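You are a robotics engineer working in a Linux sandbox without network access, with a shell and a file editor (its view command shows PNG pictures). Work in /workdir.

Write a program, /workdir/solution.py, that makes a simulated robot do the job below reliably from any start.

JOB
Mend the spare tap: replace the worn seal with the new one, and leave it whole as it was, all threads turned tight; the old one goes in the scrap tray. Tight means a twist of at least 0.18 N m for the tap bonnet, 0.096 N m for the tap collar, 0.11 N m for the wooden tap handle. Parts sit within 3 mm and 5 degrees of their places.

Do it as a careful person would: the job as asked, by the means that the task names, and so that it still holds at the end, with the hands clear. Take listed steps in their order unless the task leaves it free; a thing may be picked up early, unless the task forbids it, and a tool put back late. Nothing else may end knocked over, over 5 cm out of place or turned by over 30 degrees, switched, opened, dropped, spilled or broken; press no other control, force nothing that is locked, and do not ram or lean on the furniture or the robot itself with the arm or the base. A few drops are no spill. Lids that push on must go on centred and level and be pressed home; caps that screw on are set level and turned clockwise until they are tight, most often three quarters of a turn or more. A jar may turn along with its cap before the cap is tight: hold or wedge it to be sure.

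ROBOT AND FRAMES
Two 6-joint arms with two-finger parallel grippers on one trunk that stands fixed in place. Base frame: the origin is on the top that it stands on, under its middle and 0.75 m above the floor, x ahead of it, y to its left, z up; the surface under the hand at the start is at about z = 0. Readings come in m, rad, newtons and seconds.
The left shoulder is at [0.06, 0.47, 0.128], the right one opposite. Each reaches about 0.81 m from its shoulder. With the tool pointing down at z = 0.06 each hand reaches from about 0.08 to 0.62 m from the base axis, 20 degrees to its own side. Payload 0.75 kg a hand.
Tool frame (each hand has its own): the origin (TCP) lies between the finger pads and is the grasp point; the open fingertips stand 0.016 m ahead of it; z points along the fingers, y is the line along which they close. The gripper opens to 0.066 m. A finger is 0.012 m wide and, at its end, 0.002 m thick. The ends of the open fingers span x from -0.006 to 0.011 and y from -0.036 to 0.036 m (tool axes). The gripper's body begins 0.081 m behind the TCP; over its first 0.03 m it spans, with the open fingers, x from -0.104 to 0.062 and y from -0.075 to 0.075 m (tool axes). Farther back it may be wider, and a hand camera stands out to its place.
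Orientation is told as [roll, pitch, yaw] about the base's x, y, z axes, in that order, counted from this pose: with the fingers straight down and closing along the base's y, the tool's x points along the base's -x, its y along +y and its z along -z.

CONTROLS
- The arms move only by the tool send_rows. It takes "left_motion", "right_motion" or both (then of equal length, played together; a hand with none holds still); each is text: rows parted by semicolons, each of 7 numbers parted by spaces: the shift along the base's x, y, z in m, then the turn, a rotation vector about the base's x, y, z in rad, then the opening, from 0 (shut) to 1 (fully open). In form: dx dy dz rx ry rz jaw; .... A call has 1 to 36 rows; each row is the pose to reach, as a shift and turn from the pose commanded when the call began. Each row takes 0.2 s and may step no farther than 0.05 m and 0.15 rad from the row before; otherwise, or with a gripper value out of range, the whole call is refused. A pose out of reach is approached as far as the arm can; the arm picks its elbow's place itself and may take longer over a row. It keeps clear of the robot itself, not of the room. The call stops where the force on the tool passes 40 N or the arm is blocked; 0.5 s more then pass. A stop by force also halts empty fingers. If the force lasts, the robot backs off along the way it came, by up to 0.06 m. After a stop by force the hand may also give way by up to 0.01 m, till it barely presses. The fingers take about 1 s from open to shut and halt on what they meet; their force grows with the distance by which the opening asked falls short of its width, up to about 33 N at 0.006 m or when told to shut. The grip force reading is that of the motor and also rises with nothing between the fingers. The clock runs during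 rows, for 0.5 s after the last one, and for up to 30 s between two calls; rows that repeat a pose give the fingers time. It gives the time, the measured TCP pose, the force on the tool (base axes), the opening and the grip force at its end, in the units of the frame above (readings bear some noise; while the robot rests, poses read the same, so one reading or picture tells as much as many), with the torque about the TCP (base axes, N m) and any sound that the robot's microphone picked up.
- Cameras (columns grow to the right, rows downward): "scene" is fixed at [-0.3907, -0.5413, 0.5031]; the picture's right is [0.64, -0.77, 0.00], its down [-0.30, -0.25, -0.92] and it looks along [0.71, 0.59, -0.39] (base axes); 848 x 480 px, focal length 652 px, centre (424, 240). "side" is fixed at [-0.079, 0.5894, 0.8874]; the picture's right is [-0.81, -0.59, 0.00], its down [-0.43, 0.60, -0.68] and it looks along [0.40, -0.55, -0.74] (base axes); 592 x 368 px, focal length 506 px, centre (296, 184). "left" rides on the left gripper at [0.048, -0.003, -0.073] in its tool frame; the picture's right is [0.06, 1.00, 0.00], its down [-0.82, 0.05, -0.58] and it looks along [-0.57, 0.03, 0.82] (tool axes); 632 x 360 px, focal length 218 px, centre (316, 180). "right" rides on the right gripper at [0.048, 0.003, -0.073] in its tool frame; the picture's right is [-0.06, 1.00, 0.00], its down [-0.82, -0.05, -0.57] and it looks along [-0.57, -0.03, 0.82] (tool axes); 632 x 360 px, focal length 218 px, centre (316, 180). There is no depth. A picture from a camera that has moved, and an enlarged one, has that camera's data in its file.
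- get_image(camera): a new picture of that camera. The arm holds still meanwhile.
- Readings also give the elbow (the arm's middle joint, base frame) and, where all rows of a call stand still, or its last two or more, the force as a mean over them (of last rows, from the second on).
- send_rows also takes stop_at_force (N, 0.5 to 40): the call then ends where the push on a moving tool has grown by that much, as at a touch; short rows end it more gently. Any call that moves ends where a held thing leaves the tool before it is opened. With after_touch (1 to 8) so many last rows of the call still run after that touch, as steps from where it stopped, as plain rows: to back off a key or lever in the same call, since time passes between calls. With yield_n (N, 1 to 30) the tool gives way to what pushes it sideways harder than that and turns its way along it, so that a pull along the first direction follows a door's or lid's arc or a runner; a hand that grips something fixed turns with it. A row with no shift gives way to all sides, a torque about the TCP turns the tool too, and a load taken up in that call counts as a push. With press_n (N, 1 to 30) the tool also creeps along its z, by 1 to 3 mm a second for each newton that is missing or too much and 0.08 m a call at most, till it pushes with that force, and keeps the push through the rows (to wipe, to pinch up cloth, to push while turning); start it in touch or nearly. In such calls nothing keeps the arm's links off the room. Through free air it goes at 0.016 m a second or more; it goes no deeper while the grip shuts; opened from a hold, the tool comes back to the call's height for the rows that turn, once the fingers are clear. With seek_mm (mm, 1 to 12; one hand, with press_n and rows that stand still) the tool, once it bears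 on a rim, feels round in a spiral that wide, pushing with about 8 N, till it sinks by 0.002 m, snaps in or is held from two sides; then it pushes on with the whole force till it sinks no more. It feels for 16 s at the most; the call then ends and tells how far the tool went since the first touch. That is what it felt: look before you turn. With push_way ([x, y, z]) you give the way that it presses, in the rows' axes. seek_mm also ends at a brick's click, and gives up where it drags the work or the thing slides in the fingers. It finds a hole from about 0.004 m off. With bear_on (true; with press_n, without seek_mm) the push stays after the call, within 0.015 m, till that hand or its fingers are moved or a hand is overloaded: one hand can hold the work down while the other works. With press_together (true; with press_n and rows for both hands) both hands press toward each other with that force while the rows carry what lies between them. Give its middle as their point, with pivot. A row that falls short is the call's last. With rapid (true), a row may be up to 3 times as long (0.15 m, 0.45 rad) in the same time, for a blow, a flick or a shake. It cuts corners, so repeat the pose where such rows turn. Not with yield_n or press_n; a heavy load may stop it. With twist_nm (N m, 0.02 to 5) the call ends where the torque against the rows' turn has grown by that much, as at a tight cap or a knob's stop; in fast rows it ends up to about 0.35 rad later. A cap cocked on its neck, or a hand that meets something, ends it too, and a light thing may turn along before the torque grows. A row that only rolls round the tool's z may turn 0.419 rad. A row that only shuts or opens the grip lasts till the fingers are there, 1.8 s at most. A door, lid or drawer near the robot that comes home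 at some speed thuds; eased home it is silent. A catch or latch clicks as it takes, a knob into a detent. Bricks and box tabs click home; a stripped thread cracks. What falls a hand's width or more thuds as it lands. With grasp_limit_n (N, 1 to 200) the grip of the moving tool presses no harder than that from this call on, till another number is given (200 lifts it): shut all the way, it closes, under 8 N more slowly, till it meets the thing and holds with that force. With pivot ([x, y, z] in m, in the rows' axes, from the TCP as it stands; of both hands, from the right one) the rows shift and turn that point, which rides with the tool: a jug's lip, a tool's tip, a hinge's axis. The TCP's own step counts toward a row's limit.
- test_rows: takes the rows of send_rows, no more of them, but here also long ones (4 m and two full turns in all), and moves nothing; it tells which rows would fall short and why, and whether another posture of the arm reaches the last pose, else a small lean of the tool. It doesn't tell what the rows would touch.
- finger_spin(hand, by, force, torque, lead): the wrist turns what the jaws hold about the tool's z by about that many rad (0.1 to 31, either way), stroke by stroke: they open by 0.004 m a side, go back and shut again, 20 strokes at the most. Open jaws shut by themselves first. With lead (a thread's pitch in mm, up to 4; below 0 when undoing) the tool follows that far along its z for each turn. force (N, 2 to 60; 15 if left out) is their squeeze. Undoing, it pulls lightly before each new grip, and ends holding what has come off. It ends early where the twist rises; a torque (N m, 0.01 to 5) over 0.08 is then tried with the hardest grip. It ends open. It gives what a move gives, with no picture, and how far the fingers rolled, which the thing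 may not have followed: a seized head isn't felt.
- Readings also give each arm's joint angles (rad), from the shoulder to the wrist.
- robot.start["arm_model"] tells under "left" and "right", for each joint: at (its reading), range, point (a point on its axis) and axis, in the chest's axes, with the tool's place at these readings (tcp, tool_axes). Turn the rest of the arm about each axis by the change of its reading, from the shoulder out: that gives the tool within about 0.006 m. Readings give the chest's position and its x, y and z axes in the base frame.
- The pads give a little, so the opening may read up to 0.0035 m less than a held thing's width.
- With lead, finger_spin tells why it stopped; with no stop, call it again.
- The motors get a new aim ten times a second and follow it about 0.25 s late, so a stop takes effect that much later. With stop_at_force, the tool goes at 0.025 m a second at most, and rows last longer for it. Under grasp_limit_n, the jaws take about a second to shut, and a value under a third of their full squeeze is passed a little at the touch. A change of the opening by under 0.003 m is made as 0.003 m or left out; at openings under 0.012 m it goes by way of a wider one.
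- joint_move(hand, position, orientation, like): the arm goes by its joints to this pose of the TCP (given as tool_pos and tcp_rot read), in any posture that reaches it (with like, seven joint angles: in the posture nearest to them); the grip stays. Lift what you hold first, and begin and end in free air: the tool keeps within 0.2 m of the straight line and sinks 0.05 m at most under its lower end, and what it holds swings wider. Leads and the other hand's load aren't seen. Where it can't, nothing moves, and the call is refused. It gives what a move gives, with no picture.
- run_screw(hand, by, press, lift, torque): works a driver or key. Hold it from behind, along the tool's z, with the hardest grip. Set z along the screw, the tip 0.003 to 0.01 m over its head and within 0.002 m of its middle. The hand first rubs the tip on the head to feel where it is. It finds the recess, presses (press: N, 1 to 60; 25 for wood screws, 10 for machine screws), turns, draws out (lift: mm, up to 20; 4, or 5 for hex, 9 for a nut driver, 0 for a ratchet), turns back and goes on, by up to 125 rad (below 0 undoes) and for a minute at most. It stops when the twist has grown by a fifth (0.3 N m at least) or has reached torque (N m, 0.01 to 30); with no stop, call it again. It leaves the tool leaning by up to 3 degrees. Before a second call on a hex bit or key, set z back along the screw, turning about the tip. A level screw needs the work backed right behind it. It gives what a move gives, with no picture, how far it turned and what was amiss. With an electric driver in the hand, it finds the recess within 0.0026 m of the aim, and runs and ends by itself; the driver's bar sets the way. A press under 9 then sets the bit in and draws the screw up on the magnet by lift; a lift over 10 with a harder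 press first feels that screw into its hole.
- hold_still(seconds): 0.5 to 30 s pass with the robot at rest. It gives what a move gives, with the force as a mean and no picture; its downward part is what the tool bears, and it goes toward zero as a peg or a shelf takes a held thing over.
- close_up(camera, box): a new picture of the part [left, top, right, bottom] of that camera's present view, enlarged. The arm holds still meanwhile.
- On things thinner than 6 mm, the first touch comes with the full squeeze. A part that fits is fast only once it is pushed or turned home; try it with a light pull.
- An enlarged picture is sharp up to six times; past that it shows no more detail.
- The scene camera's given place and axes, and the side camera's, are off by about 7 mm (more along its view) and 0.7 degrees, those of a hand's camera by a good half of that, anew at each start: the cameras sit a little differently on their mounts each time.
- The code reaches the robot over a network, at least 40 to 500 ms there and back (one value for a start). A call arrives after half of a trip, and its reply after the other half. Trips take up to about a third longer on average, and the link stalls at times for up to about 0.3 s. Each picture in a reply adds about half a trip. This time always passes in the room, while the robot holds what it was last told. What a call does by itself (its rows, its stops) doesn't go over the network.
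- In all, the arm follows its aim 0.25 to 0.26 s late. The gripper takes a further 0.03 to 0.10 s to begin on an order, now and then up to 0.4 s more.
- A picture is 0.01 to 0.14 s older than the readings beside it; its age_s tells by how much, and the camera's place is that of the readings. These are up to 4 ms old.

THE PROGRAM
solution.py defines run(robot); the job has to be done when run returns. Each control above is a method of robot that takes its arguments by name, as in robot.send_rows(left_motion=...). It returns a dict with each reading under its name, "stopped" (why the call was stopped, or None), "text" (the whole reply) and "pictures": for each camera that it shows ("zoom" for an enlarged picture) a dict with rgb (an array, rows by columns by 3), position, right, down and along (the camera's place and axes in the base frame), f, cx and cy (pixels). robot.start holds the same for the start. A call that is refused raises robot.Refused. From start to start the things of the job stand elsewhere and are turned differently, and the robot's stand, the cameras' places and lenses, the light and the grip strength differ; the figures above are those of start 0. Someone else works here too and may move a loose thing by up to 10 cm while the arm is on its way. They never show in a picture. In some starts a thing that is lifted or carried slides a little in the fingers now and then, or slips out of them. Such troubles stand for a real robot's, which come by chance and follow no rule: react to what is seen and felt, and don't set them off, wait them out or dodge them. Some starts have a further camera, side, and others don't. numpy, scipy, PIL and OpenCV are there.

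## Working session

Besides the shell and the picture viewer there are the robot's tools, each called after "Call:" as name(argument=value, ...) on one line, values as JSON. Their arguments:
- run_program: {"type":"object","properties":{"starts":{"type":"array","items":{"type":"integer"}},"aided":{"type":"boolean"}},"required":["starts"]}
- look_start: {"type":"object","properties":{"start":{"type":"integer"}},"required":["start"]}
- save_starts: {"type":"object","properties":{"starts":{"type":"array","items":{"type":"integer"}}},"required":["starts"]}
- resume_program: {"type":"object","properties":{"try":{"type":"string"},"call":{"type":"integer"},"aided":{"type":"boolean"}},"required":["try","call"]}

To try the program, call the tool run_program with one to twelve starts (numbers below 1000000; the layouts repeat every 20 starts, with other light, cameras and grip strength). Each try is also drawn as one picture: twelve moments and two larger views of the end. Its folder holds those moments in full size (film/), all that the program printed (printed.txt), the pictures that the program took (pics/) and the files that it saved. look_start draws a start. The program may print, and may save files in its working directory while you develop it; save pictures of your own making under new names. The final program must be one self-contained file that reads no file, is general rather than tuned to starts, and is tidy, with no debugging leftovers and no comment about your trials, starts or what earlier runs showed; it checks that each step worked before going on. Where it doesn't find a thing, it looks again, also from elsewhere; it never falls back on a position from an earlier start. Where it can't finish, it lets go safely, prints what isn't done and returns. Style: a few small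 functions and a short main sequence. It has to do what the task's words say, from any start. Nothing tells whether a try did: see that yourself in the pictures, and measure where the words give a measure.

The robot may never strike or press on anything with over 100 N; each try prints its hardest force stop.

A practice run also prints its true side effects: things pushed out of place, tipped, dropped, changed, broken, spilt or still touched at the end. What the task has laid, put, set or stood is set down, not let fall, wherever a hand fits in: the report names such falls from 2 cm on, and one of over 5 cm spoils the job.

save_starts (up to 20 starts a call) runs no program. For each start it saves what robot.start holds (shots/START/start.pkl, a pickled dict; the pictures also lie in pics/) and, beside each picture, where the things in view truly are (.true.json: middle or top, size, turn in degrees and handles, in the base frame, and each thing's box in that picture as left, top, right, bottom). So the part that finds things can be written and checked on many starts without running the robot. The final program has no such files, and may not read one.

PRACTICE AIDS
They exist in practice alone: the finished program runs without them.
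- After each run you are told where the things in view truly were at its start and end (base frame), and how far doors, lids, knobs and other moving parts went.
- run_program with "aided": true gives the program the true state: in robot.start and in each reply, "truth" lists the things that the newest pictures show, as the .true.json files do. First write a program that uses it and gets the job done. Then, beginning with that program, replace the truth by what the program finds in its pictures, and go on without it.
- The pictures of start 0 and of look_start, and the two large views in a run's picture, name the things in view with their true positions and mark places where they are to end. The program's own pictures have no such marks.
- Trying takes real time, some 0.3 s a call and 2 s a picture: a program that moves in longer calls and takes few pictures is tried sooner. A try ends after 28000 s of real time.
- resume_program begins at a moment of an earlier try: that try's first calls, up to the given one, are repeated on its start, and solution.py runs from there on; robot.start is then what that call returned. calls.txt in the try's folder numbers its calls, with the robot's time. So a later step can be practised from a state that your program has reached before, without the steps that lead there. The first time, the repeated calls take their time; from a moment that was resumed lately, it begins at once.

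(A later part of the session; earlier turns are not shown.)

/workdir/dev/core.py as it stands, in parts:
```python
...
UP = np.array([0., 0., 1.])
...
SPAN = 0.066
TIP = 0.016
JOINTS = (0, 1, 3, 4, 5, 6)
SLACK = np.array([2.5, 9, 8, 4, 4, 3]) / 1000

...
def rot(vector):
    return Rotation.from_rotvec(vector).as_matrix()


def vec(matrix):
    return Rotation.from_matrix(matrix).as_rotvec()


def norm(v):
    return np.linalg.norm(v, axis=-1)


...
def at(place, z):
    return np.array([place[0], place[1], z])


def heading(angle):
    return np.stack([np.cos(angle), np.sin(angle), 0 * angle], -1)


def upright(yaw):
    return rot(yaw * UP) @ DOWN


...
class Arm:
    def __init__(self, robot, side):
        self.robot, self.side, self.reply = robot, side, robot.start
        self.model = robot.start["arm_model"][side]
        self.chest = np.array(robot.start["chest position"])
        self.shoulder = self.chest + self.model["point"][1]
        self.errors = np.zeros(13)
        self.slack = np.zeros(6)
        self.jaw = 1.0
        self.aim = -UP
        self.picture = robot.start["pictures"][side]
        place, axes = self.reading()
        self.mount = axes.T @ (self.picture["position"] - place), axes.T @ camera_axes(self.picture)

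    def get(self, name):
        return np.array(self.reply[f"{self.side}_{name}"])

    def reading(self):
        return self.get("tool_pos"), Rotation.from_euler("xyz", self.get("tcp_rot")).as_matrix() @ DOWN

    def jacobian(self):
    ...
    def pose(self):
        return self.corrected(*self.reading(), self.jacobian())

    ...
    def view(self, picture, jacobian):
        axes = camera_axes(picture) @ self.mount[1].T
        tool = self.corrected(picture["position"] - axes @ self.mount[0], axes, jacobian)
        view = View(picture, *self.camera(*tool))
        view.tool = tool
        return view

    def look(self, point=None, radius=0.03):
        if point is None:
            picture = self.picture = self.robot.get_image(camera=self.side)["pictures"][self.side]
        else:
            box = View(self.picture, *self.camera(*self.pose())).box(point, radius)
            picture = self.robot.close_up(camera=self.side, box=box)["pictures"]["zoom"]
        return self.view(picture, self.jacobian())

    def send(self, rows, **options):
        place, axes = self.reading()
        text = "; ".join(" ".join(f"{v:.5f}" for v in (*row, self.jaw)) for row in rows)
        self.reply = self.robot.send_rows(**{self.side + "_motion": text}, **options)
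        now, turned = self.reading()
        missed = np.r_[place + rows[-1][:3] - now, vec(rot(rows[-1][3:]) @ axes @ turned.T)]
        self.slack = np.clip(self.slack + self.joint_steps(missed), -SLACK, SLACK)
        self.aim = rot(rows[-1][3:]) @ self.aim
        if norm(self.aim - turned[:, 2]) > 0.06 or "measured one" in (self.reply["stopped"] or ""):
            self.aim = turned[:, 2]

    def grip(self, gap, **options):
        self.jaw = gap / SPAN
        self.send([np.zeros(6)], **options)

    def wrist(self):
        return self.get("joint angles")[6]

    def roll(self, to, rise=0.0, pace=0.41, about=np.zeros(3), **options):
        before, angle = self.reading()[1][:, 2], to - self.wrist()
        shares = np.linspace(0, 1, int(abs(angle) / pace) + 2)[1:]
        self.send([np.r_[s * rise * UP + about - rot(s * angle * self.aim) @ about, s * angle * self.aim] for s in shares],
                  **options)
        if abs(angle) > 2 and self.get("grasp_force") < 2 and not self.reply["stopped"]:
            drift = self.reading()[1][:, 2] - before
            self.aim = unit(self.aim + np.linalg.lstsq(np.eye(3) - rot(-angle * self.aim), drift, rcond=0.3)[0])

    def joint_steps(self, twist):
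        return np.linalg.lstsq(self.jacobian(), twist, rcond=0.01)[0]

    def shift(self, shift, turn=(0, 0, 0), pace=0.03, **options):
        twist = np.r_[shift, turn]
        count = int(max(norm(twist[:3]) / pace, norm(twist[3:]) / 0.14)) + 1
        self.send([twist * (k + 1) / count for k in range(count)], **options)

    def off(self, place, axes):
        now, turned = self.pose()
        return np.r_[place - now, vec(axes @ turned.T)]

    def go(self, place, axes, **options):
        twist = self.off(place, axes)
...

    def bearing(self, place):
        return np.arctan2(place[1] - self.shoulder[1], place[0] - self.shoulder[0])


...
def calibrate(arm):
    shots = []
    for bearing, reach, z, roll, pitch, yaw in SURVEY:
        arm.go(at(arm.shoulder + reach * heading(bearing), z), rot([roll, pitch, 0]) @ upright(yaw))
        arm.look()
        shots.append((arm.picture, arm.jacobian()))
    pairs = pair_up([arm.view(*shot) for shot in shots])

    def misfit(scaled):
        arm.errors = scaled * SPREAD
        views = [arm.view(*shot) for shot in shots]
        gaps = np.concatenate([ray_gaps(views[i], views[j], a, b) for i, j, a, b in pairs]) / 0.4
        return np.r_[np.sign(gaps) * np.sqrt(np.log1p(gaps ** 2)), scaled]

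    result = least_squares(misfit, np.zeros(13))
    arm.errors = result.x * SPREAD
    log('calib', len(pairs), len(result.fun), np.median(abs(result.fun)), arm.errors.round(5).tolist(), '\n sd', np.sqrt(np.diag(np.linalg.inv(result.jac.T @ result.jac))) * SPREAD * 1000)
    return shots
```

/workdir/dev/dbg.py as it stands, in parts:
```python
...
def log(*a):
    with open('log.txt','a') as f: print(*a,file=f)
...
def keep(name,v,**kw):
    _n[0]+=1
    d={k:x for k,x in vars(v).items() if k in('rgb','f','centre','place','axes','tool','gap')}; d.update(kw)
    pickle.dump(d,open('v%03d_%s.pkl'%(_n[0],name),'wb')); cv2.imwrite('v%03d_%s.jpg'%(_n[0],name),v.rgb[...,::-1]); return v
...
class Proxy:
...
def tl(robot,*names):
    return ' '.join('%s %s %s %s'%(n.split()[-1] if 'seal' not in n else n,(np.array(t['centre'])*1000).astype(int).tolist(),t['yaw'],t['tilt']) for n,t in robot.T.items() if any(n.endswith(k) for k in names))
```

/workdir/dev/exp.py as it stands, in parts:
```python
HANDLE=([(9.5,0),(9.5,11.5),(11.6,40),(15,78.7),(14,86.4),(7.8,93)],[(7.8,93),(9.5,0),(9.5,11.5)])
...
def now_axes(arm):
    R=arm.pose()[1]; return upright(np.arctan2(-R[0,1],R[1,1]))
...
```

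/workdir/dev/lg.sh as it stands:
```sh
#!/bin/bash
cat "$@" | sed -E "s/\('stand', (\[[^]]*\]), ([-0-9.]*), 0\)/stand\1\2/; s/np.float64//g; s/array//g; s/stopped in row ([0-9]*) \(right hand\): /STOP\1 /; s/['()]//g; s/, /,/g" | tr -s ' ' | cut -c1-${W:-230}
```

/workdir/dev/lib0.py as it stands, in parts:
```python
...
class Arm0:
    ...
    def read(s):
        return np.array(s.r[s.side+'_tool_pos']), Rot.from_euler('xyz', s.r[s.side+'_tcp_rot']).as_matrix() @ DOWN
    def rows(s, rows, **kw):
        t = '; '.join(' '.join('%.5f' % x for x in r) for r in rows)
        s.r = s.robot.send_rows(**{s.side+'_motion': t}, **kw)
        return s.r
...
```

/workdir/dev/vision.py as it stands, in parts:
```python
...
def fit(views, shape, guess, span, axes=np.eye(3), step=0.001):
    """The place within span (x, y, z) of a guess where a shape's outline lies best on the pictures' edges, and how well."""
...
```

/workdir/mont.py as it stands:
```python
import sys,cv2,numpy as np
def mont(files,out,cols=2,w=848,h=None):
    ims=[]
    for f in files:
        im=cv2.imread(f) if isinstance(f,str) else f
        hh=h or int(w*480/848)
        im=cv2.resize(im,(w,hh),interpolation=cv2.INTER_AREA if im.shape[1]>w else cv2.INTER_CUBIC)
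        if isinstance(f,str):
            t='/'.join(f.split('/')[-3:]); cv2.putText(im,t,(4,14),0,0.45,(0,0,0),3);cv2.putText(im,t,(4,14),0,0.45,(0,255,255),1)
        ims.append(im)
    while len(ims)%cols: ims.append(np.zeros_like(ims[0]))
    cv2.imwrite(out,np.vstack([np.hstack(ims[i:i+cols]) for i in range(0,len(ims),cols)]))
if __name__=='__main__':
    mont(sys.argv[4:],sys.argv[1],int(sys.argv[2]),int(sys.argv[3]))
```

View /tmp/m.jpg

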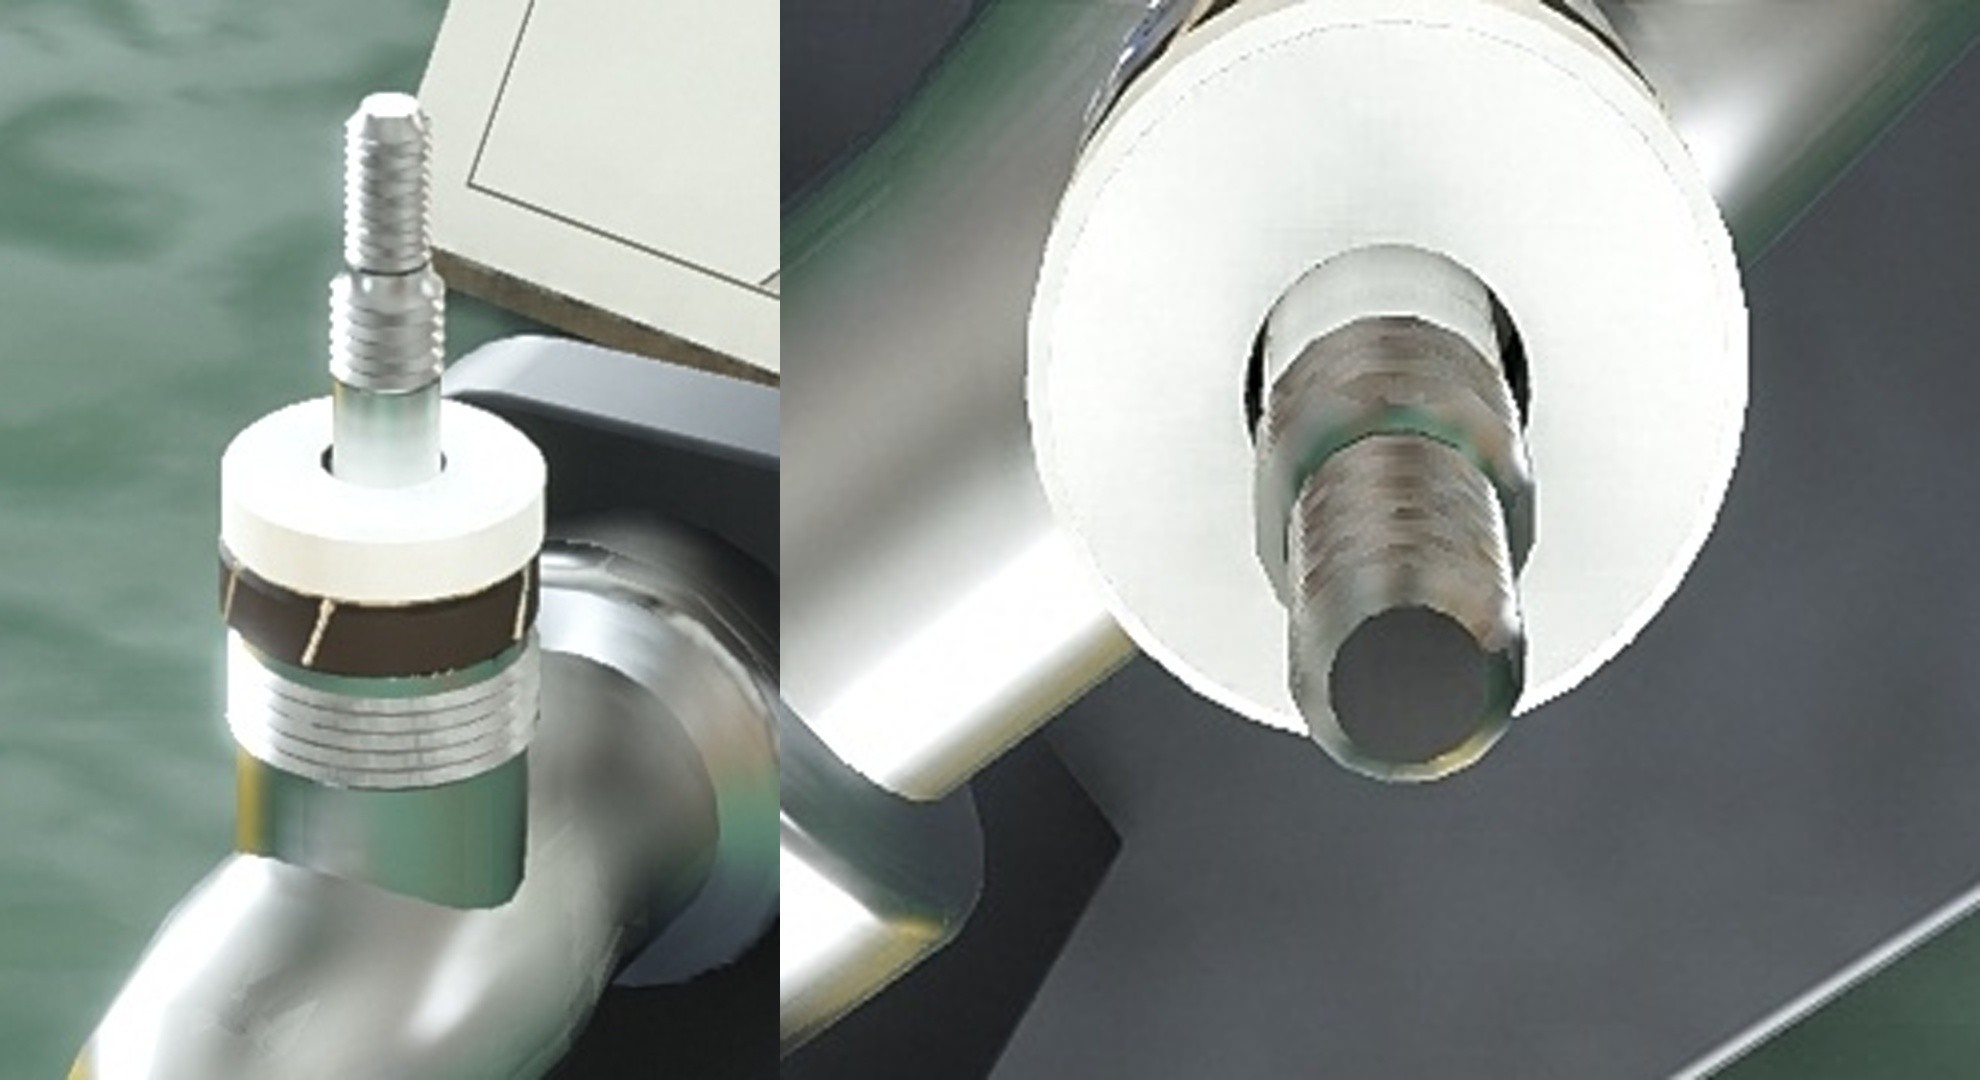

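```bash
cd /workdir; mkdir -p dev/old; cp dev/core.py dev/vision.py dev/exp.py dev/old/; python3 - <<'E'
s=open('dev/core.py').read()
a=s.index('    def send(self');b=s.index('    def bearing(self')
s=s[:a]+'''    def send(self, rows, **options):
        """Play rows of shift and turn, and keep track of the commanded pose."""
        place, angles = self.get("tool_pos"), self.get("joint angles")
        text = "; ".join(" ".join(f"{v:.5f}" for v in (*row, self.jaw)) for row in rows)
        self.reply = self.robot.send_rows(**{self.side + "_motion": text}, **options)
        self.stopped = self.reply["stopped"] or ""
        self.aim = self.reading()[1][:, 2] if "measured one" in self.stopped else rot(rows[-1][3:]) @ self.aim
        moved = (self.get("joint angles") - angles)[JOINTS[:3]]
        lead = self.lead + self.joint_steps(place + rows[-1][:3] - self.get("tool_pos"))
        sliding = np.clip(np.minimum(abs(moved), np.sign(moved) * (lead - self.lead + moved)) / 0.015, 0, 1)
        lead += sliding * (np.sign(moved) * LAG - lead)
        self.lead = np.zeros(3) if self.stopped else np.clip(lead, -LAG - 0.01, LAG + 0.01)

    def grip(self, gap, **options):
        self.jaw = gap / SPAN
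        self.send([np.zeros(6)], **options)

    def wrist(self):
        return self.get("joint angles")[6]

    def roll(self, to, rise=0.0, pace=0.41, about=0.0, **options):
        """Roll the wrist to an angle, round a line that lies `about` off the TCP along the tool's x."""
        angle, offset = to - self.wrist(), about * self.pose()[1][:, 0]
        shares = np.linspace(0, 1, int(abs(angle) / pace) + 2)[1:]
        self.send([np.r_[s * rise * UP + offset - rot(s * angle * self.aim) @ offset, s * angle * self.aim]
                   for s in shares], **options)

    def joint_steps(self, shift):
        return np.linalg.lstsq(self.jacobian()[:3, :3], shift, rcond=0.02)[0]

    def shift(self, shift, turn=(0, 0, 0), pace=0.03, **options):
        twist = np.r_[shift, turn]
        count = int(max(norm(twist[:3]) / pace, norm(twist[3:]) / 0.14)) + 1
        self.send([twist * (k + 1) / count for k in range(count)], **options)

    def off(self, place, axes):
        now, turned = self.pose()
        return place - now, vec(axes @ turned.T)

    def go(self, place, axes, pace=0.03, **options):
        """Move to a pose, leading each big joint by what its friction holds back."""
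        shift, turn = self.off(place, axes)
        turn = turn * (norm(turn) > 0.012)
        steps = self.joint_steps(shift - np.cross(turn, 0.2 * axes[:, 2]))
        extra = np.sign(steps) * np.maximum(LAG - np.sign(steps) * self.lead, 0) * np.minimum(abs(steps) / 0.003, 1)
        self.shift(shift + 0.8 * self.jacobian()[:3, :3] @ extra, turn, pace, **options)

    def relax(self):
        """Bring the command to where the arm is, so that it pushes on nothing."""
        self.shift(-self.jacobian()[:3, :3] @ self.lead)

    def settle(self, place, axes, within=0.0007, tries=8):
        for _ in range(tries):
            shift, turn = self.off(place, axes)
            if norm(shift * [1, 1, 0.6]) < within and norm(turn[:2]) < 20 * within:
                return True
            self.go(place - 0.2 * shift, rot(-0.3 * turn) @ axes, pace=0.01)
        return False

'''+s[b:]
s=s.replace("JOINTS = (0, 1, 3, 4, 5, 6)\nSLACK = np.array([2.5, 9, 8, 4, 4, 3]) / 1000","JOINTS = [0, 1, 3, 4, 5, 6]\nLAG = np.array([1.5, 11.5, 6.0]) / 1000")
s=s.replace("self.slack = np.zeros(6)","self.lead = np.zeros(3)\n        self.stopped = ''\n        self.sign = 1 if side == 'right' else -1")
s=s.replace("arm.go(at(arm.shoulder + reach * heading(bearing), z), rot([roll, pitch, 0]) @ upright(yaw))","arm.go(at(arm.shoulder + reach * heading(arm.sign * bearing), z),\n               rot([arm.sign * roll, pitch, 0]) @ upright(arm.sign * yaw))")
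s=s.replace("    return shots","    return [arm.view(*shot) for shot in shots]")
open('dev/core.py','w').write(s)
E
cat dev/core.py dev/vision.py dev/dbg.py dev/exp.py > solution.py; cat >> solution.py <<'E'
def run(robot):
    robot=Proxy(robot)
    left=Arm(robot,'left'); arm=Arm(robot,'right')
    T=dict(robot.T)
    def home(a): a.go(at(a.pose()[0],.33),upright(0)); a.go(at(a.shoulder+[.22,0,0],.33),upright(0))
    home(arm);left.go(at(left.pose()[0],.33),upright(0))
    for v in calibrate(left): keep('L',v)
    home(left)
    for v in calibrate(arm): keep('R',v)
    log(tl(robot,'stand','seal','tray','leaflet'))
    home(arm);keep('home',arm.look())
    arm.go(np.array([.36,-.5,.26]),upright(0));keep('park',arm.look())
    seal=np.array(T['new seal']['centre']);R=upright(arm.bearing(seal))
    arm.go(at(seal,.2),R);keep('seal',arm.look());arm.go(at(seal,.09),R);keep('seal',arm.look(seal,.04))
    arm.go(at(seal,.062),R);keep('seal',arm.look(seal,.03));arm.go(at(seal,.25),R)
    tap=np.array(T['spare tap stand']['centre'])
    R=upright(arm.bearing(tap));out=heading(arm.bearing(tap))
    arm.go(at(tap-.09*out,.26),R);keep('tap',arm.look());arm.go(at(tap-.06*out,.235),R)
    v=keep('tap',arm.look(at(tap,.18),.075))
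    p,sc=fit([v],HANDLE,at(tap,.146),[.02,.02,0]);p,sc=fit([v],HANDLE,p,[.006,.006,.006]);log('handle',p,sc)
    arm.go(p+[0,0,.05]-.04*out,R);keep('tap',arm.look(p,.04))
    arm.go(p+[0,0,.04]-PADX*R[:,0],R)
    keep('tap',arm.look(p,.04));keep('tap',arm.look())
    rng=np.random.default_rng(1)
    for k in range(8):
        q=p+[0,0,.04]+rng.uniform(-1,1,3)*[.003,.003,.004];n=robot.n
        R=now_axes(arm);ok=arm.settle(q,R);log('settle',ok,robot.n-n,(arm.off(q,R)[0]*1000).round(1),np.degrees(arm.off(q,R)[1]).round(1))
        if k in(3,5,6):
            arm.relax();a=arm.pose();arm.roll(2.5 if k!=5 else -2.5);log('  roll',((arm.pose()[0]-a[0])*1000).round(1),np.degrees(arm.pose()[1][:2,2]).round(1));keep('tap',arm.look(p,.04))
    log(tl(robot,'stand','seal','tray','leaflet'))
PADX=.0025
E
```

```text
(no output)
```

Call:
run_program(starts=[0,1,2,3,4,5,7,11,12,14,18,19], aided=true)

```text
start 0: the program ran to its end; ended at 123 s after 127 calls; force stops 0; side effects: none; picture: runs/014_start0/film.png
truly, at the start (base frame, m): spare tap stand middle [0.217, -0.089, 0.076], turned -87.0 degrees; new seal middle [0.195, -0.315, 0.027], turned -108.0 degrees; tap bonnet middle [0.217, -0.089, 0.117], turned -87.0 degrees; tap collar middle [0.217, -0.089, 0.14], turned -87.0 degrees; wooden tap handle middle [0.217, -0.089, 0.193], turned -87.0 degrees; tap scrap top [0.232, 0.118, 0.004], turned -73.0 degrees; spare tap leaflet middle [0.49, -0.146, 0.133], turned -100.0 degrees; seal board middle [0.195, -0.315, 0.017], turned -108.0 degrees
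truly, at the end (base frame, m): spare tap stand middle [0.217, -0.089, 0.076], turned -87.0 degrees; new seal middle [0.195, -0.315, 0.027], turned -108.0 degrees; tap bonnet middle [0.217, -0.089, 0.117], turned -87.0 degrees; tap collar middle [0.217, -0.089, 0.14], turned -87.0 degrees; wooden tap handle middle [0.217, -0.089, 0.193], turned -87.0 degrees; tap scrap top [0.232, 0.118, 0.004], turned -73.0 degrees; scrap tray middle [0.232, 0.118, 0.013], turned -73.0 degrees; spare tap leaflet middle [0.49, -0.146, 0.133], turned -100.0 degrees; seal board middle [0.195, -0.315, 0.017], turned -108.0 degrees

start 1: the program ran to its end; ended at 182 s after 129 calls; force stops 0; side effects: none; picture: runs/014_start1/film.png
truly, at the start (base frame, m): spare tap stand middle [0.236, -0.078, 0.076], turned -50.0 degrees; new seal middle [0.248, -0.35, 0.027], turned -119.0 degrees; tap bonnet middle [0.236, -0.078, 0.117], turned -50.0 degrees; tap collar middle [0.236, -0.078, 0.14], turned -50.0 degrees; wooden tap handle middle [0.236, -0.078, 0.193], turned -50.0 degrees; tap scrap top [0.31, 0.179, 0.004], turned -93.0 degrees; scrap tray middle [0.31, 0.179, 0.013], turned -93.0 degrees; spare tap leaflet middle [0.596, -0.097, 0.133], turned -99.0 degrees; seal board middle [0.248, -0.35, 0.017], turned -119.0 degrees
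truly, at the end (base frame, m): spare tap stand middle [0.236, -0.078, 0.076], turned -50.0 degrees; new seal middle [0.248, -0.35, 0.027], turned -119.0 degrees; tap bonnet middle [0.236, -0.078, 0.117], turned -50.0 degrees; tap collar middle [0.236, -0.078, 0.14], turned -50.0 degrees; wooden tap handle middle [0.236, -0.078, 0.193], turned -50.0 degrees; tap scrap top [0.31, 0.179, 0.004], turned -93.0 degrees; scrap tray middle [0.31, 0.179, 0.013], turned -93.0 degrees; seal board middle [0.248, -0.35, 0.017], turned -119.0 degrees; spare tap leaflet middle [0.596, -0.097, 0.133], turned -99.0 degrees

start 2: the program ran to its end; ended at 139 s after 130 calls; force stops 0; side effects: none; picture: runs/014_start2/film.png
truly, at the start (base frame, m): spare tap stand middle [0.267, -0.079, 0.076], turned -142.0 degrees; new seal middle [0.248, -0.35, 0.027], turned -85.0 degrees; tap bonnet middle [0.267, -0.079, 0.117], turned -142.0 degrees; tap collar middle [0.267, -0.079, 0.14], turned -142.0 degrees; wooden tap handle middle [0.267, -0.079, 0.193], turned -142.0 degrees; tap scrap top [0.336, 0.186, 0.004], turned -94.0 degrees; scrap tray middle [0.336, 0.186, 0.013], turned -94.0 degrees; seal board middle [0.248, -0.35, 0.017], turned -85.0 degrees; spare tap leaflet middle [0.595, -0.159, 0.133], turned -96.0 degrees
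truly, at the end (base frame, m): spare tap stand middle [0.267, -0.079, 0.076], turned -142.0 degrees; new seal middle [0.248, -0.35, 0.027], turned -85.0 degrees; tap bonnet middle [0.267, -0.079, 0.117], turned -142.0 degrees; tap collar middle [0.267, -0.079, 0.14], turned -142.0 degrees; wooden tap handle middle [0.267, -0.079, 0.193], turned -142.0 degrees; tap scrap top [0.336, 0.186, 0.004], turned -94.0 degrees; scrap tray middle [0.336, 0.186, 0.013], turned -94.0 degrees; seal board middle [0.248, -0.35, 0.017], turned -85.0 degrees; spare tap leaflet middle [0.595, -0.159, 0.133], turned -96.0 degrees

start 3: the program ran to its end; ended at 149 s after 128 calls; force stops 0; side effects: none; picture: runs/014_start3/film.png
truly, at the start (base frame, m): spare tap stand middle [0.187, -0.081, 0.076], turned -109.0 degrees; new seal middle [0.182, -0.358, 0.027], turned -108.0 degrees; tap bonnet middle [0.187, -0.081, 0.117], turned -109.0 degrees; tap collar middle [0.187, -0.081, 0.14], turned -109.0 degrees; wooden tap handle middle [0.187, -0.081, 0.193], turned -109.0 degrees; tap scrap top [0.211, 0.135, 0.004], turned -69.0 degrees; scrap tray middle [0.211, 0.135, 0.013], turned -69.0 degrees; spare tap leaflet middle [0.497, -0.053, 0.133], turned -91.0 degrees; seal board middle [0.182, -0.358, 0.017], turned -108.0 degrees
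truly, at the end (base frame, m): spare tap stand middle [0.187, -0.081, 0.076], turned -109.0 degrees; new seal middle [0.182, -0.358, 0.027], turned -108.0 degrees; tap bonnet middle [0.187, -0.081, 0.117], turned -109.0 degrees; tap collar middle [0.187, -0.081, 0.14], turned -109.0 degrees; wooden tap handle middle [0.187, -0.081, 0.193], turned -109.0 degrees; tap scrap top [0.211, 0.135, 0.004], turned -69.0 degrees; scrap tray middle [0.211, 0.135, 0.013], turned -69.0 degrees; spare tap leaflet middle [0.497, -0.053, 0.133], turned -91.0 degrees; seal board middle [0.182, -0.358, 0.017], turned -108.0 degrees

start 4: the program ran to its end; ended at 174 s after 130 calls; force stops 0; side effects: none; picture: runs/014_start4/film.png
truly, at the start (base frame, m): spare tap stand middle [0.167, -0.066, 0.076], turned -55.0 degrees; new seal middle [0.095, -0.314, 0.027], turned -102.0 degrees; tap bonnet middle [0.167, -0.066, 0.117], turned -55.0 degrees; tap collar middle [0.167, -0.066, 0.14], turned -55.0 degrees; wooden tap handle middle [0.167, -0.066, 0.193], turned -55.0 degrees; tap scrap top [0.131, 0.139, 0.004], turned -86.0 degrees; spare tap leaflet middle [0.393, -0.054, 0.133], turned -88.0 degrees; scrap tray middle [0.131, 0.139, 0.013], turned -86.0 degrees; seal board middle [0.095, -0.314, 0.017], turned -102.0 degrees
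truly, at the end (base frame, m): spare tap stand middle [0.167, -0.066, 0.076], turned -55.0 degrees; new seal middle [0.095, -0.314, 0.027], turned -102.0 degrees; tap bonnet middle [0.167, -0.066, 0.117], turned -55.0 degrees; tap collar middle [0.167, -0.066, 0.14], turned -55.0 degrees; wooden tap handle middle [0.167, -0.066, 0.193], turned -55.0 degrees; tap scrap top [0.131, 0.139, 0.004], turned -86.0 degrees; spare tap leaflet middle [0.393, -0.054, 0.133], turned -88.0 degrees; scrap tray middle [0.131, 0.139, 0.013], turned -86.0 degrees; seal board middle [0.095, -0.314, 0.017], turned -102.0 degrees

start 5: the program ran to its end; ended at 123 s after 124 calls; force stops 0; side effects: none; picture: runs/014_start5/film.png
truly, at the start (base frame, m): spare tap stand middle [0.201, -0.041, 0.076], turned -64.0 degrees; new seal middle [0.179, -0.232, 0.027], turned -56.0 degrees; tap bonnet middle [0.201, -0.041, 0.117], turned -64.0 degrees; tap collar middle [0.201, -0.041, 0.14], turned -64.0 degrees; wooden tap handle middle [0.201, -0.041, 0.193], turned -64.0 degrees; tap scrap top [0.227, 0.261, 0.004], turned -96.0 degrees; spare tap leaflet middle [0.494, 0.072, 0.133], turned -99.0 degrees; scrap tray middle [0.227, 0.261, 0.013], turned -96.0 degrees; seal board middle [0.179, -0.232, 0.017], turned -56.0 degrees
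truly, at the end (base frame, m): spare tap stand middle [0.201, -0.041, 0.076], turned -64.0 degrees; new seal middle [0.179, -0.232, 0.027], turned -56.0 degrees; tap bonnet middle [0.201, -0.041, 0.117], turned -64.0 degrees; tap collar middle [0.201, -0.041, 0.14], turned -64.0 degrees; wooden tap handle middle [0.201, -0.041, 0.193], turned -64.0 degrees; tap scrap top [0.227, 0.261, 0.004], turned -96.0 degrees; seal board middle [0.179, -0.232, 0.017], turned -56.0 degrees; spare tap leaflet middle [0.494, 0.072, 0.133], turned -99.0 degrees; scrap tray middle [0.227, 0.261, 0.013], turned -96.0 degrees

start 7: the program ran to its end; ended at 175 s after 130 calls; force stops 0; side effects: none; picture: runs/014_start7/film.png
truly, at the start (base frame, m): spare tap stand middle [0.142, -0.001, 0.076], turned -90.0 degrees; new seal middle [0.134, -0.312, 0.027], turned -64.0 degrees; tap bonnet middle [0.142, -0.001, 0.117], turned -90.0 degrees; tap collar middle [0.142, -0.001, 0.14], turned -90.0 degrees; wooden tap handle middle [0.142, -0.001, 0.193], turned -90.0 degrees; tap scrap top [0.209, 0.236, 0.004], turned -99.0 degrees; spare tap leaflet middle [0.439, -0.124, 0.133], turned -101.0 degrees; scrap tray middle [0.209, 0.236, 0.013], turned -99.0 degrees; seal board middle [0.134, -0.312, 0.017], turned -64.0 degrees
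truly, at the end (base frame, m): spare tap stand middle [0.142, -0.001, 0.076], turned -90.0 degrees; new seal middle [0.134, -0.312, 0.027], turned -64.0 degrees; tap bonnet middle [0.142, -0.001, 0.117], turned -90.0 degrees; tap collar middle [0.142, -0.001, 0.14], turned -90.0 degrees; wooden tap handle middle [0.142, -0.001, 0.193], turned -90.0 degrees; tap scrap top [0.209, 0.236, 0.004], turned -99.0 degrees; scrap tray middle [0.209, 0.236, 0.013], turned -99.0 degrees; spare tap leaflet middle [0.439, -0.124, 0.133], turned -101.0 degrees; seal board middle [0.134, -0.312, 0.017], turned -64.0 degrees

start 11: the program ran to its end; ended at 130 s after 116 calls; force stops 0; side effects: none; picture: runs/014_start11/film.png
truly, at the start (base frame, m): spare tap stand middle [0.149, -0.143, 0.076], turned -93.0 degrees; new seal middle [0.161, -0.322, 0.027], turned -63.0 degrees; tap bonnet middle [0.149, -0.143, 0.117], turned -93.0 degrees; tap collar middle [0.149, -0.143, 0.14], turned -93.0 degrees; wooden tap handle middle [0.149, -0.143, 0.193], turned -93.0 degrees; tap scrap top [0.248, 0.179, 0.004], turned -106.0 degrees; seal board middle [0.161, -0.322, 0.017], turned -63.0 degrees; spare tap leaflet middle [0.492, -0.091, 0.133], turned -83.0 degrees; scrap tray middle [0.248, 0.179, 0.013], turned -106.0 degrees
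truly, at the end (base frame, m): spare tap stand middle [0.149, -0.143, 0.076], turned -93.0 degrees; new seal middle [0.161, -0.322, 0.027], turned -63.0 degrees; tap bonnet middle [0.149, -0.143, 0.117], turned -93.0 degrees; tap collar middle [0.149, -0.143, 0.14], turned -93.0 degrees; wooden tap handle middle [0.149, -0.143, 0.193], turned -93.0 degrees; tap scrap top [0.248, 0.179, 0.004], turned -106.0 degrees; seal board middle [0.161, -0.322, 0.017], turned -63.0 degrees; spare tap leaflet middle [0.492, -0.091, 0.133], turned -83.0 degrees; scrap tray middle [0.248, 0.179, 0.013], turned -106.0 degrees

start 12: the program ran to its end; ended at 136 s after 126 calls; force stops 0; side effects: none; picture: runs/014_start12/film.png
truly, at the start (base frame, m): spare tap stand middle [0.178, -0.075, 0.076], turned -102.0 degrees; new seal middle [0.143, -0.247, 0.027], turned -118.0 degrees; tap bonnet middle [0.178, -0.075, 0.117], turned -102.0 degrees; tap collar middle [0.178, -0.075, 0.14], turned -102.0 degrees; wooden tap handle middle [0.178, -0.075, 0.193], turned -102.0 degrees; tap scrap top [0.173, 0.116, 0.004], turned -76.0 degrees; spare tap leaflet middle [0.446, 0.074, 0.133], turned -72.0 degrees; scrap tray middle [0.173, 0.116, 0.013], turned -76.0 degrees; seal board middle [0.143, -0.247, 0.017], turned -118.0 degrees
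truly, at the end (base frame, m): spare tap stand middle [0.178, -0.075, 0.076], turned -102.0 degrees; new seal middle [0.143, -0.247, 0.027], turned -118.0 degrees; tap bonnet middle [0.178, -0.075, 0.117], turned -102.0 degrees; tap collar middle [0.178, -0.075, 0.14], turned -102.0 degrees; wooden tap handle middle [0.178, -0.075, 0.193], turned -102.0 degrees; tap scrap top [0.173, 0.116, 0.004], turned -76.0 degrees; seal board middle [0.143, -0.247, 0.017], turned -118.0 degrees; scrap tray middle [0.173, 0.116, 0.013], turned -76.0 degrees; spare tap leaflet middle [0.446, 0.074, 0.133], turned -72.0 degrees

start 14: the program ran to its end; ended at 143 s after 143 calls; force stops 0; side effects: none; picture: runs/014_start14/film.png
truly, at the start (base frame, m): spare tap stand middle [0.325, -0.018, 0.076], turned -145.0 degrees; new seal middle [0.298, -0.221, 0.027], turned -76.0 degrees; tap bonnet middle [0.325, -0.018, 0.117], turned -145.0 degrees; tap collar middle [0.325, -0.018, 0.14], turned -145.0 degrees; wooden tap handle middle [0.325, -0.018, 0.193], turned -145.0 degrees; tap scrap top [0.306, 0.22, 0.004], turned -106.0 degrees; scrap tray middle [0.306, 0.22, 0.013], turned -106.0 degrees; seal board middle [0.298, -0.221, 0.017], turned -76.0 degrees; spare tap leaflet middle [0.593, -0.049, 0.133], turned -82.0 degrees
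truly, at the end (base frame, m): spare tap stand middle [0.325, -0.018, 0.076], turned -145.0 degrees; new seal middle [0.298, -0.221, 0.027], turned -76.0 degrees; tap bonnet middle [0.325, -0.018, 0.117], turned -145.0 degrees; tap collar middle [0.325, -0.018, 0.14], turned -145.0 degrees; wooden tap handle middle [0.325, -0.018, 0.193], turned -145.0 degrees; tap scrap top [0.306, 0.22, 0.004], turned -106.0 degrees; seal board middle [0.298, -0.221, 0.017], turned -76.0 degrees; spare tap leaflet middle [0.593, -0.049, 0.133], turned -82.0 degrees; scrap tray middle [0.306, 0.22, 0.013], turned -106.0 degrees

start 18: the program ran to its end; ended at 125 s after 127 calls; force stops 0; side effects: none; picture: runs/014_start18/film.png
truly, at the start (base frame, m): spare tap stand middle [0.244, -0.142, 0.076], turned -69.0 degrees; new seal middle [0.269, -0.36, 0.027], turned -86.0 degrees; tap bonnet middle [0.244, -0.142, 0.117], turned -69.0 degrees; tap collar middle [0.244, -0.142, 0.14], turned -69.0 degrees; wooden tap handle middle [0.244, -0.142, 0.193], turned -69.0 degrees; tap scrap top [0.347, 0.106, 0.004], turned -63.0 degrees; scrap tray middle [0.347, 0.106, 0.013], turned -63.0 degrees; seal board middle [0.269, -0.36, 0.017], turned -86.0 degrees; spare tap leaflet middle [0.591, -0.112, 0.133], turned -78.0 degrees
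truly, at the end (base frame, m): spare tap stand middle [0.244, -0.142, 0.076], turned -69.0 degrees; new seal middle [0.269, -0.36, 0.027], turned -86.0 degrees; tap bonnet middle [0.244, -0.142, 0.117], turned -69.0 degrees; tap collar middle [0.244, -0.142, 0.14], turned -69.0 degrees; wooden tap handle middle [0.244, -0.142, 0.193], turned -69.0 degrees; tap scrap top [0.347, 0.106, 0.004], turned -63.0 degrees; seal board middle [0.269, -0.36, 0.017], turned -86.0 degrees; scrap tray middle [0.347, 0.106, 0.013], turned -63.0 degrees; spare tap leaflet middle [0.591, -0.112, 0.133], turned -78.0 degrees

start 19: the program ran to its end; ended at 155 s after 140 calls; force stops 0; side effects: none; picture: runs/014_start19/film.png
truly, at the start (base frame, m): spare tap stand middle [0.346, -0.071, 0.076], turned -36.0 degrees; new seal middle [0.293, -0.306, 0.027], turned -82.0 degrees; tap bonnet middle [0.346, -0.071, 0.117], turned -36.0 degrees; tap collar middle [0.346, -0.071, 0.14], turned -36.0 degrees; wooden tap handle middle [0.346, -0.071, 0.193], turned -36.0 degrees; tap scrap top [0.318, 0.133, 0.004], turned -100.0 degrees; scrap tray middle [0.318, 0.133, 0.013], turned -100.0 degrees; seal board middle [0.293, -0.306, 0.017], turned -82.0 degrees; spare tap leaflet middle [0.597, -0.063, 0.133], turned -84.0 degrees
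truly, at the end (base frame, m): spare tap stand middle [0.346, -0.071, 0.076], turned -36.0 degrees; new seal middle [0.293, -0.306, 0.027], turned -82.0 degrees; tap bonnet middle [0.346, -0.071, 0.117], turned -36.0 degrees; tap collar middle [0.346, -0.071, 0.14], turned -36.0 degrees; wooden tap handle middle [0.346, -0.071, 0.193], turned -36.0 degrees; tap scrap top [0.318, 0.133, 0.004], turned -100.0 degrees; spare tap leaflet middle [0.597, -0.063, 0.133], turned -84.0 degrees; scrap tray middle [0.318, 0.133, 0.013], turned -100.0 degrees; seal board middle [0.293, -0.306, 0.017], turned -82.0 degrees
```

```bash
cd /workdir
for s in 0 1 4 7 14 19; do echo == $s; grep -v -e '^ sd' -e stand runs/014_start$s/log.txt | dev/lg.sh | cut -c1-170; done; python3 mont.py /tmp/m.jpg 4 480 $(ls runs/014_start4/v*.jpg | sed -n '29,40p') $(ls runs/014_start14/v*.jpg | sed -n '29,40p')
```

```text
== 0
calib 43 1399 0.49865148779557555 [0.0,0.00423,-0.00103,-0.00883,-0.01022,-0.00314,0.00265,-0.00072,-0.00361,-0.00242,-0.00408,-0.00359,0.00145] 
calib 68 3111 0.4477449115291415 [0.0,-0.00124,0.00722,0.01547,-0.00907,-0.0509,-0.00461,-0.00065,0.00095,-0.00067,-0.00215,-0.00226,-0.00046] 
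handle [ 0.2152 -0.0856 0.1451] 0.7768647837226537
settle True 5 [ 0.5 -0.2 0.4] [ 0.7 -0.2 0. ]
settle True 2 [ 0.1 0.4 -0.3] [ 0.6 -0.2 -0.1]
settle False 8 [1. 2.1 2.5] [ 0.8 -0.3 0.1]
settle False 8 [-0.1 -0.2 -0.4] [ 0.2 -0. -0.1]
 roll [-1. -0.6 0.1] [ 0.1 -0.5]
settle True 7 [-0.2 -0.3 -0.8] [0.3 0. 0.3]
settle True 2 [-0.4 -0.3 0.7] [ 0.7 -0.1 0.1]
 roll [-0.3 0.3 -1. ] [-0.1 -0.4]
settle True 2 [-0.4 -0.2 0.1] [ 0.2 -0. -0.4]
 roll [ 0. 0.1 -1.7] [0.3 0.2]
settle True 2 [ 0.2 0.6 -0.4] [0. 0.1 0.2]
== 1
calib 60 2431 0.44904176391992434 [0.0,-0.00482,0.00349,0.04802,-0.00974,0.02383,0.00115,-0.00027,0.00131,-0.00078,-0.00073,0.0021,-0.0002] 
calib 84 4737 0.3369243310086829 [0.0,0.00529,-0.00048,0.01211,-0.01673,-0.00763,0.00091,-0.00181,-0.00575,-0.00223,0.0046,-0.00029,0.00029] 
handle [ 0.2381 -0.0763 0.1439] 0.7712049738459141
settle False 8 [-0.6 0.9 -0.3] [ 0.5 -0.3 0.1]
settle True 3 [-0.3 0.4 -0.4] [ 0.4 -0.2 -0.1]
settle True 5 [ 0.1 0. -0.4] [-0.3 0.4 0. ]
settle True 3 [0.5 0.1 0.3] [-0.5 0.4 0.1]
 roll [ 0.6 -1.8 0.3] [ 0.6 -0.1]
settle True 4 [-0.1 -0. 0.3] [-0.1 0.7 0.1]
settle True 2 [-0.4 -0.5 0.1] [ 0.1 0.7 -0. ]
 roll [-0.8 -1.4 -1.5] [ 0.3 -0.2]
settle True 5 [-0.6 0.2 -0.3] [ 0. 0.4 -0.5]
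 roll [2.2 0.9 1.7] [0.9 0.1]
settle False 8 [ 0.1 -0.3 -1. ] [0.2 0.4 0.1]
== 4
calib 39 1433 0.44124044690375297 [-0.0,0.00207,0.00638,0.03452,-0.01589,0.04893,0.00349,0.00063,0.00264,-0.00316,0.00098,-0.00011,0.00058] 
calib 63 3045 0.4251248306043994 [-0.0,-0.00449,0.00124,0.05673,-0.02707,0.02347,0.00677,0.00094,-0.00655,-0.00681,-0.00796,-0.00215,-0.00045] 
handle [ 0.1634 -0.0591 0.1434] 0.6951417593385563
settle True 3 [-0.5 0. 0.8] [ 0.5 -0.2 -0.4]
settle True 7 [-0.4 -0.5 0.1] [ 0.2 -0. 0.2]
settle True 4 [-0.1 -0.3 0.2] [ 0.1 -0. 0.2]
settle False 8 [ 0.1 -0.4 1. ] [-0.1 0.1 0.1]
 roll [ 0.1 -0.4 0.3] [ 0.3 -0.2]
settle True 4 [-0.2 0.1 -0.3] [0.1 0.3 0. ]
settle True 2 [-0.3 -0.3 0.8] [ 0.7 0.1 -0. ]
 roll [ 0. -1.1 -0.8] [-0.2 -0.7]
settle False 8 [ 0.3 -0.1 0.2] [ 0.5 0. -0.4]
 roll [ 0.3 -0.7 -0.9] [ 0.1 -0.5]
settle True 3 [-0.2 -0.4 0.8] [0. 0.3 0.1]
== 7
calib 65 2568 0.39614583661630204 [0.0,0.00642,0.00569,0.0517,-0.02452,-0.01231,0.0011,-0.00222,-0.00312,-0.00059,-0.00258,-0.00025,-0.00027] 
calib 69 4123 0.38275172231534405 [-0.0,0.00667,-0.00795,0.03491,-0.01233,-0.00255,-0.00029,0.0013,-0.00324,-0.00571,-0.00102,0.00285,-0.00072] 
handle [0.1408 0.0021 0.1438] 0.77131020093477
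settle True 0 [0.1 0. 0.3] [-0.4 0.1 -0. ]
settle True 4 [-0.2 0.5 0.8] [0.6 0. 0.1]
settle True 4 [ 0.1 0.5 -0.8] [ 0.4 0. -0. ]
settle True 4 [ 0.2 -0.4 0.1] [-0.2 0.2 -0.1]
 roll [-0.3 -0.1 0.9] [0. 0.1]
settle False 8 [-0.2 0.3 3.6] [-0.2 -0.1 0.3]
settle False 8 [ 0. 0.9 -0.5] [ 0.9 -0.2 0. ]
 roll [-0.2 -0.6 -3.1] [-0.1 -0.6]
settle False 8 [0.5 0.4 6.5] [ 0.2 -0.1 -0.3]
 roll [-0.1 0.2 1.7] [-0.1 -0.1]
settle True 3 [-0. 0. 0.6] [-0.4 0. 0.1]
== 14
calib 60 2440 0.41526546029054756 [-0.0,-0.00303,0.00218,0.03915,-0.03158,-0.0412,0.00178,-0.0018,-0.00672,-0.00285,-0.00255,-0.00538,0.00151] 
calib 75 3101 0.42341271517112705 [0.0,-0.00449,-0.00014,-0.00664,-0.04138,0.03003,0.00115,-0.00246,0.00079,0.0041,-0.00245,0.00023,0.00158] 
handle [ 0.3341 -0.0176 0.1459] 0.775224263051619
settle False 8 [ 0.4 0.4 -7.3] [ 0.1 -0. 0. ]
settle False 8 [ 0.3 0.6 -4. ] [-0.3 0.1 -0. ]
settle False 8 [-0.5 0.1 1.4] [-0.4 0.2 -0. ]
settle True 1 [-0.2 0.4 0.9] [-0.3 0.2 -0.1]
 roll [ 0.5 -1. -1.4] [ 0.6 -0.3]
settle True 5 [-0. -0.3 -0.7] [-0.4 0.1 -0.2]
settle True 6 [-0.5 -0.3 -0.3] [ 0.2 -0.3 0. ]
 roll [ 0.4 -0.6 4.2] [-0.5 -0.1]
settle False 8 [-0.8 -0.1 -0.3] [-0.1 -0.5 -0.4]
 roll [1.3 0.5 0.2] [-0.5 -0.1]
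settle False 8 [-0.4 -0.3 6.3] [ 0.3 -0.6 0.1]
== 19
calib 47 1833 0.4101802413018463 [-0.0,0.00433,0.00779,-0.00032,-0.01796,0.06746,-0.0008,0.00172,0.00585,-0.0009,0.00055,-0.00082,-0.00079] 
calib 76 3680 0.3558771706462496 [-0.0,0.00137,0.001,0.01431,-0.02642,0.00696,0.00654,-0.00746,-0.00315,-0.00041,0.00197,0.00514,0.00272] 
handle [ 0.3501 -0.0671 0.1421] 0.7372495541569208
settle True 5 [-0.1 -0.3 0.3] [ 0.5 -0.2 -0. ]
settle False 8 [ 1.4 -0.2 3.9] [ 0.6 -0.4 -0.1]
settle False 8 [-1.8 -0.8 0.6] [-0.1 0.1 0.1]
settle True 3 [-0. -0.4 -0.3] [ 0.3 -0.2 0. ]
 roll [ 0.5 0.2 -3.1] [ 0.1 -0.5]
settle False 8 [-0.2 0.3 1.7] [0.4 0.2 0. ]
settle True 2 [-0.3 -0.1 0.6] [0.4 0.2 0. ]
 roll [ 0.3 -0.4 2. ] [ 0. -0.4]
settle True 7 [ 0.2 -0. -0.9] [ 0.2 0.2 -0.2]
 roll [ 0. 0.4 -3.3] [ 0.1 -0.2]
settle False 8 [ 0.3 0.2 -1.5] [-0.2 0.4 0.2]
```

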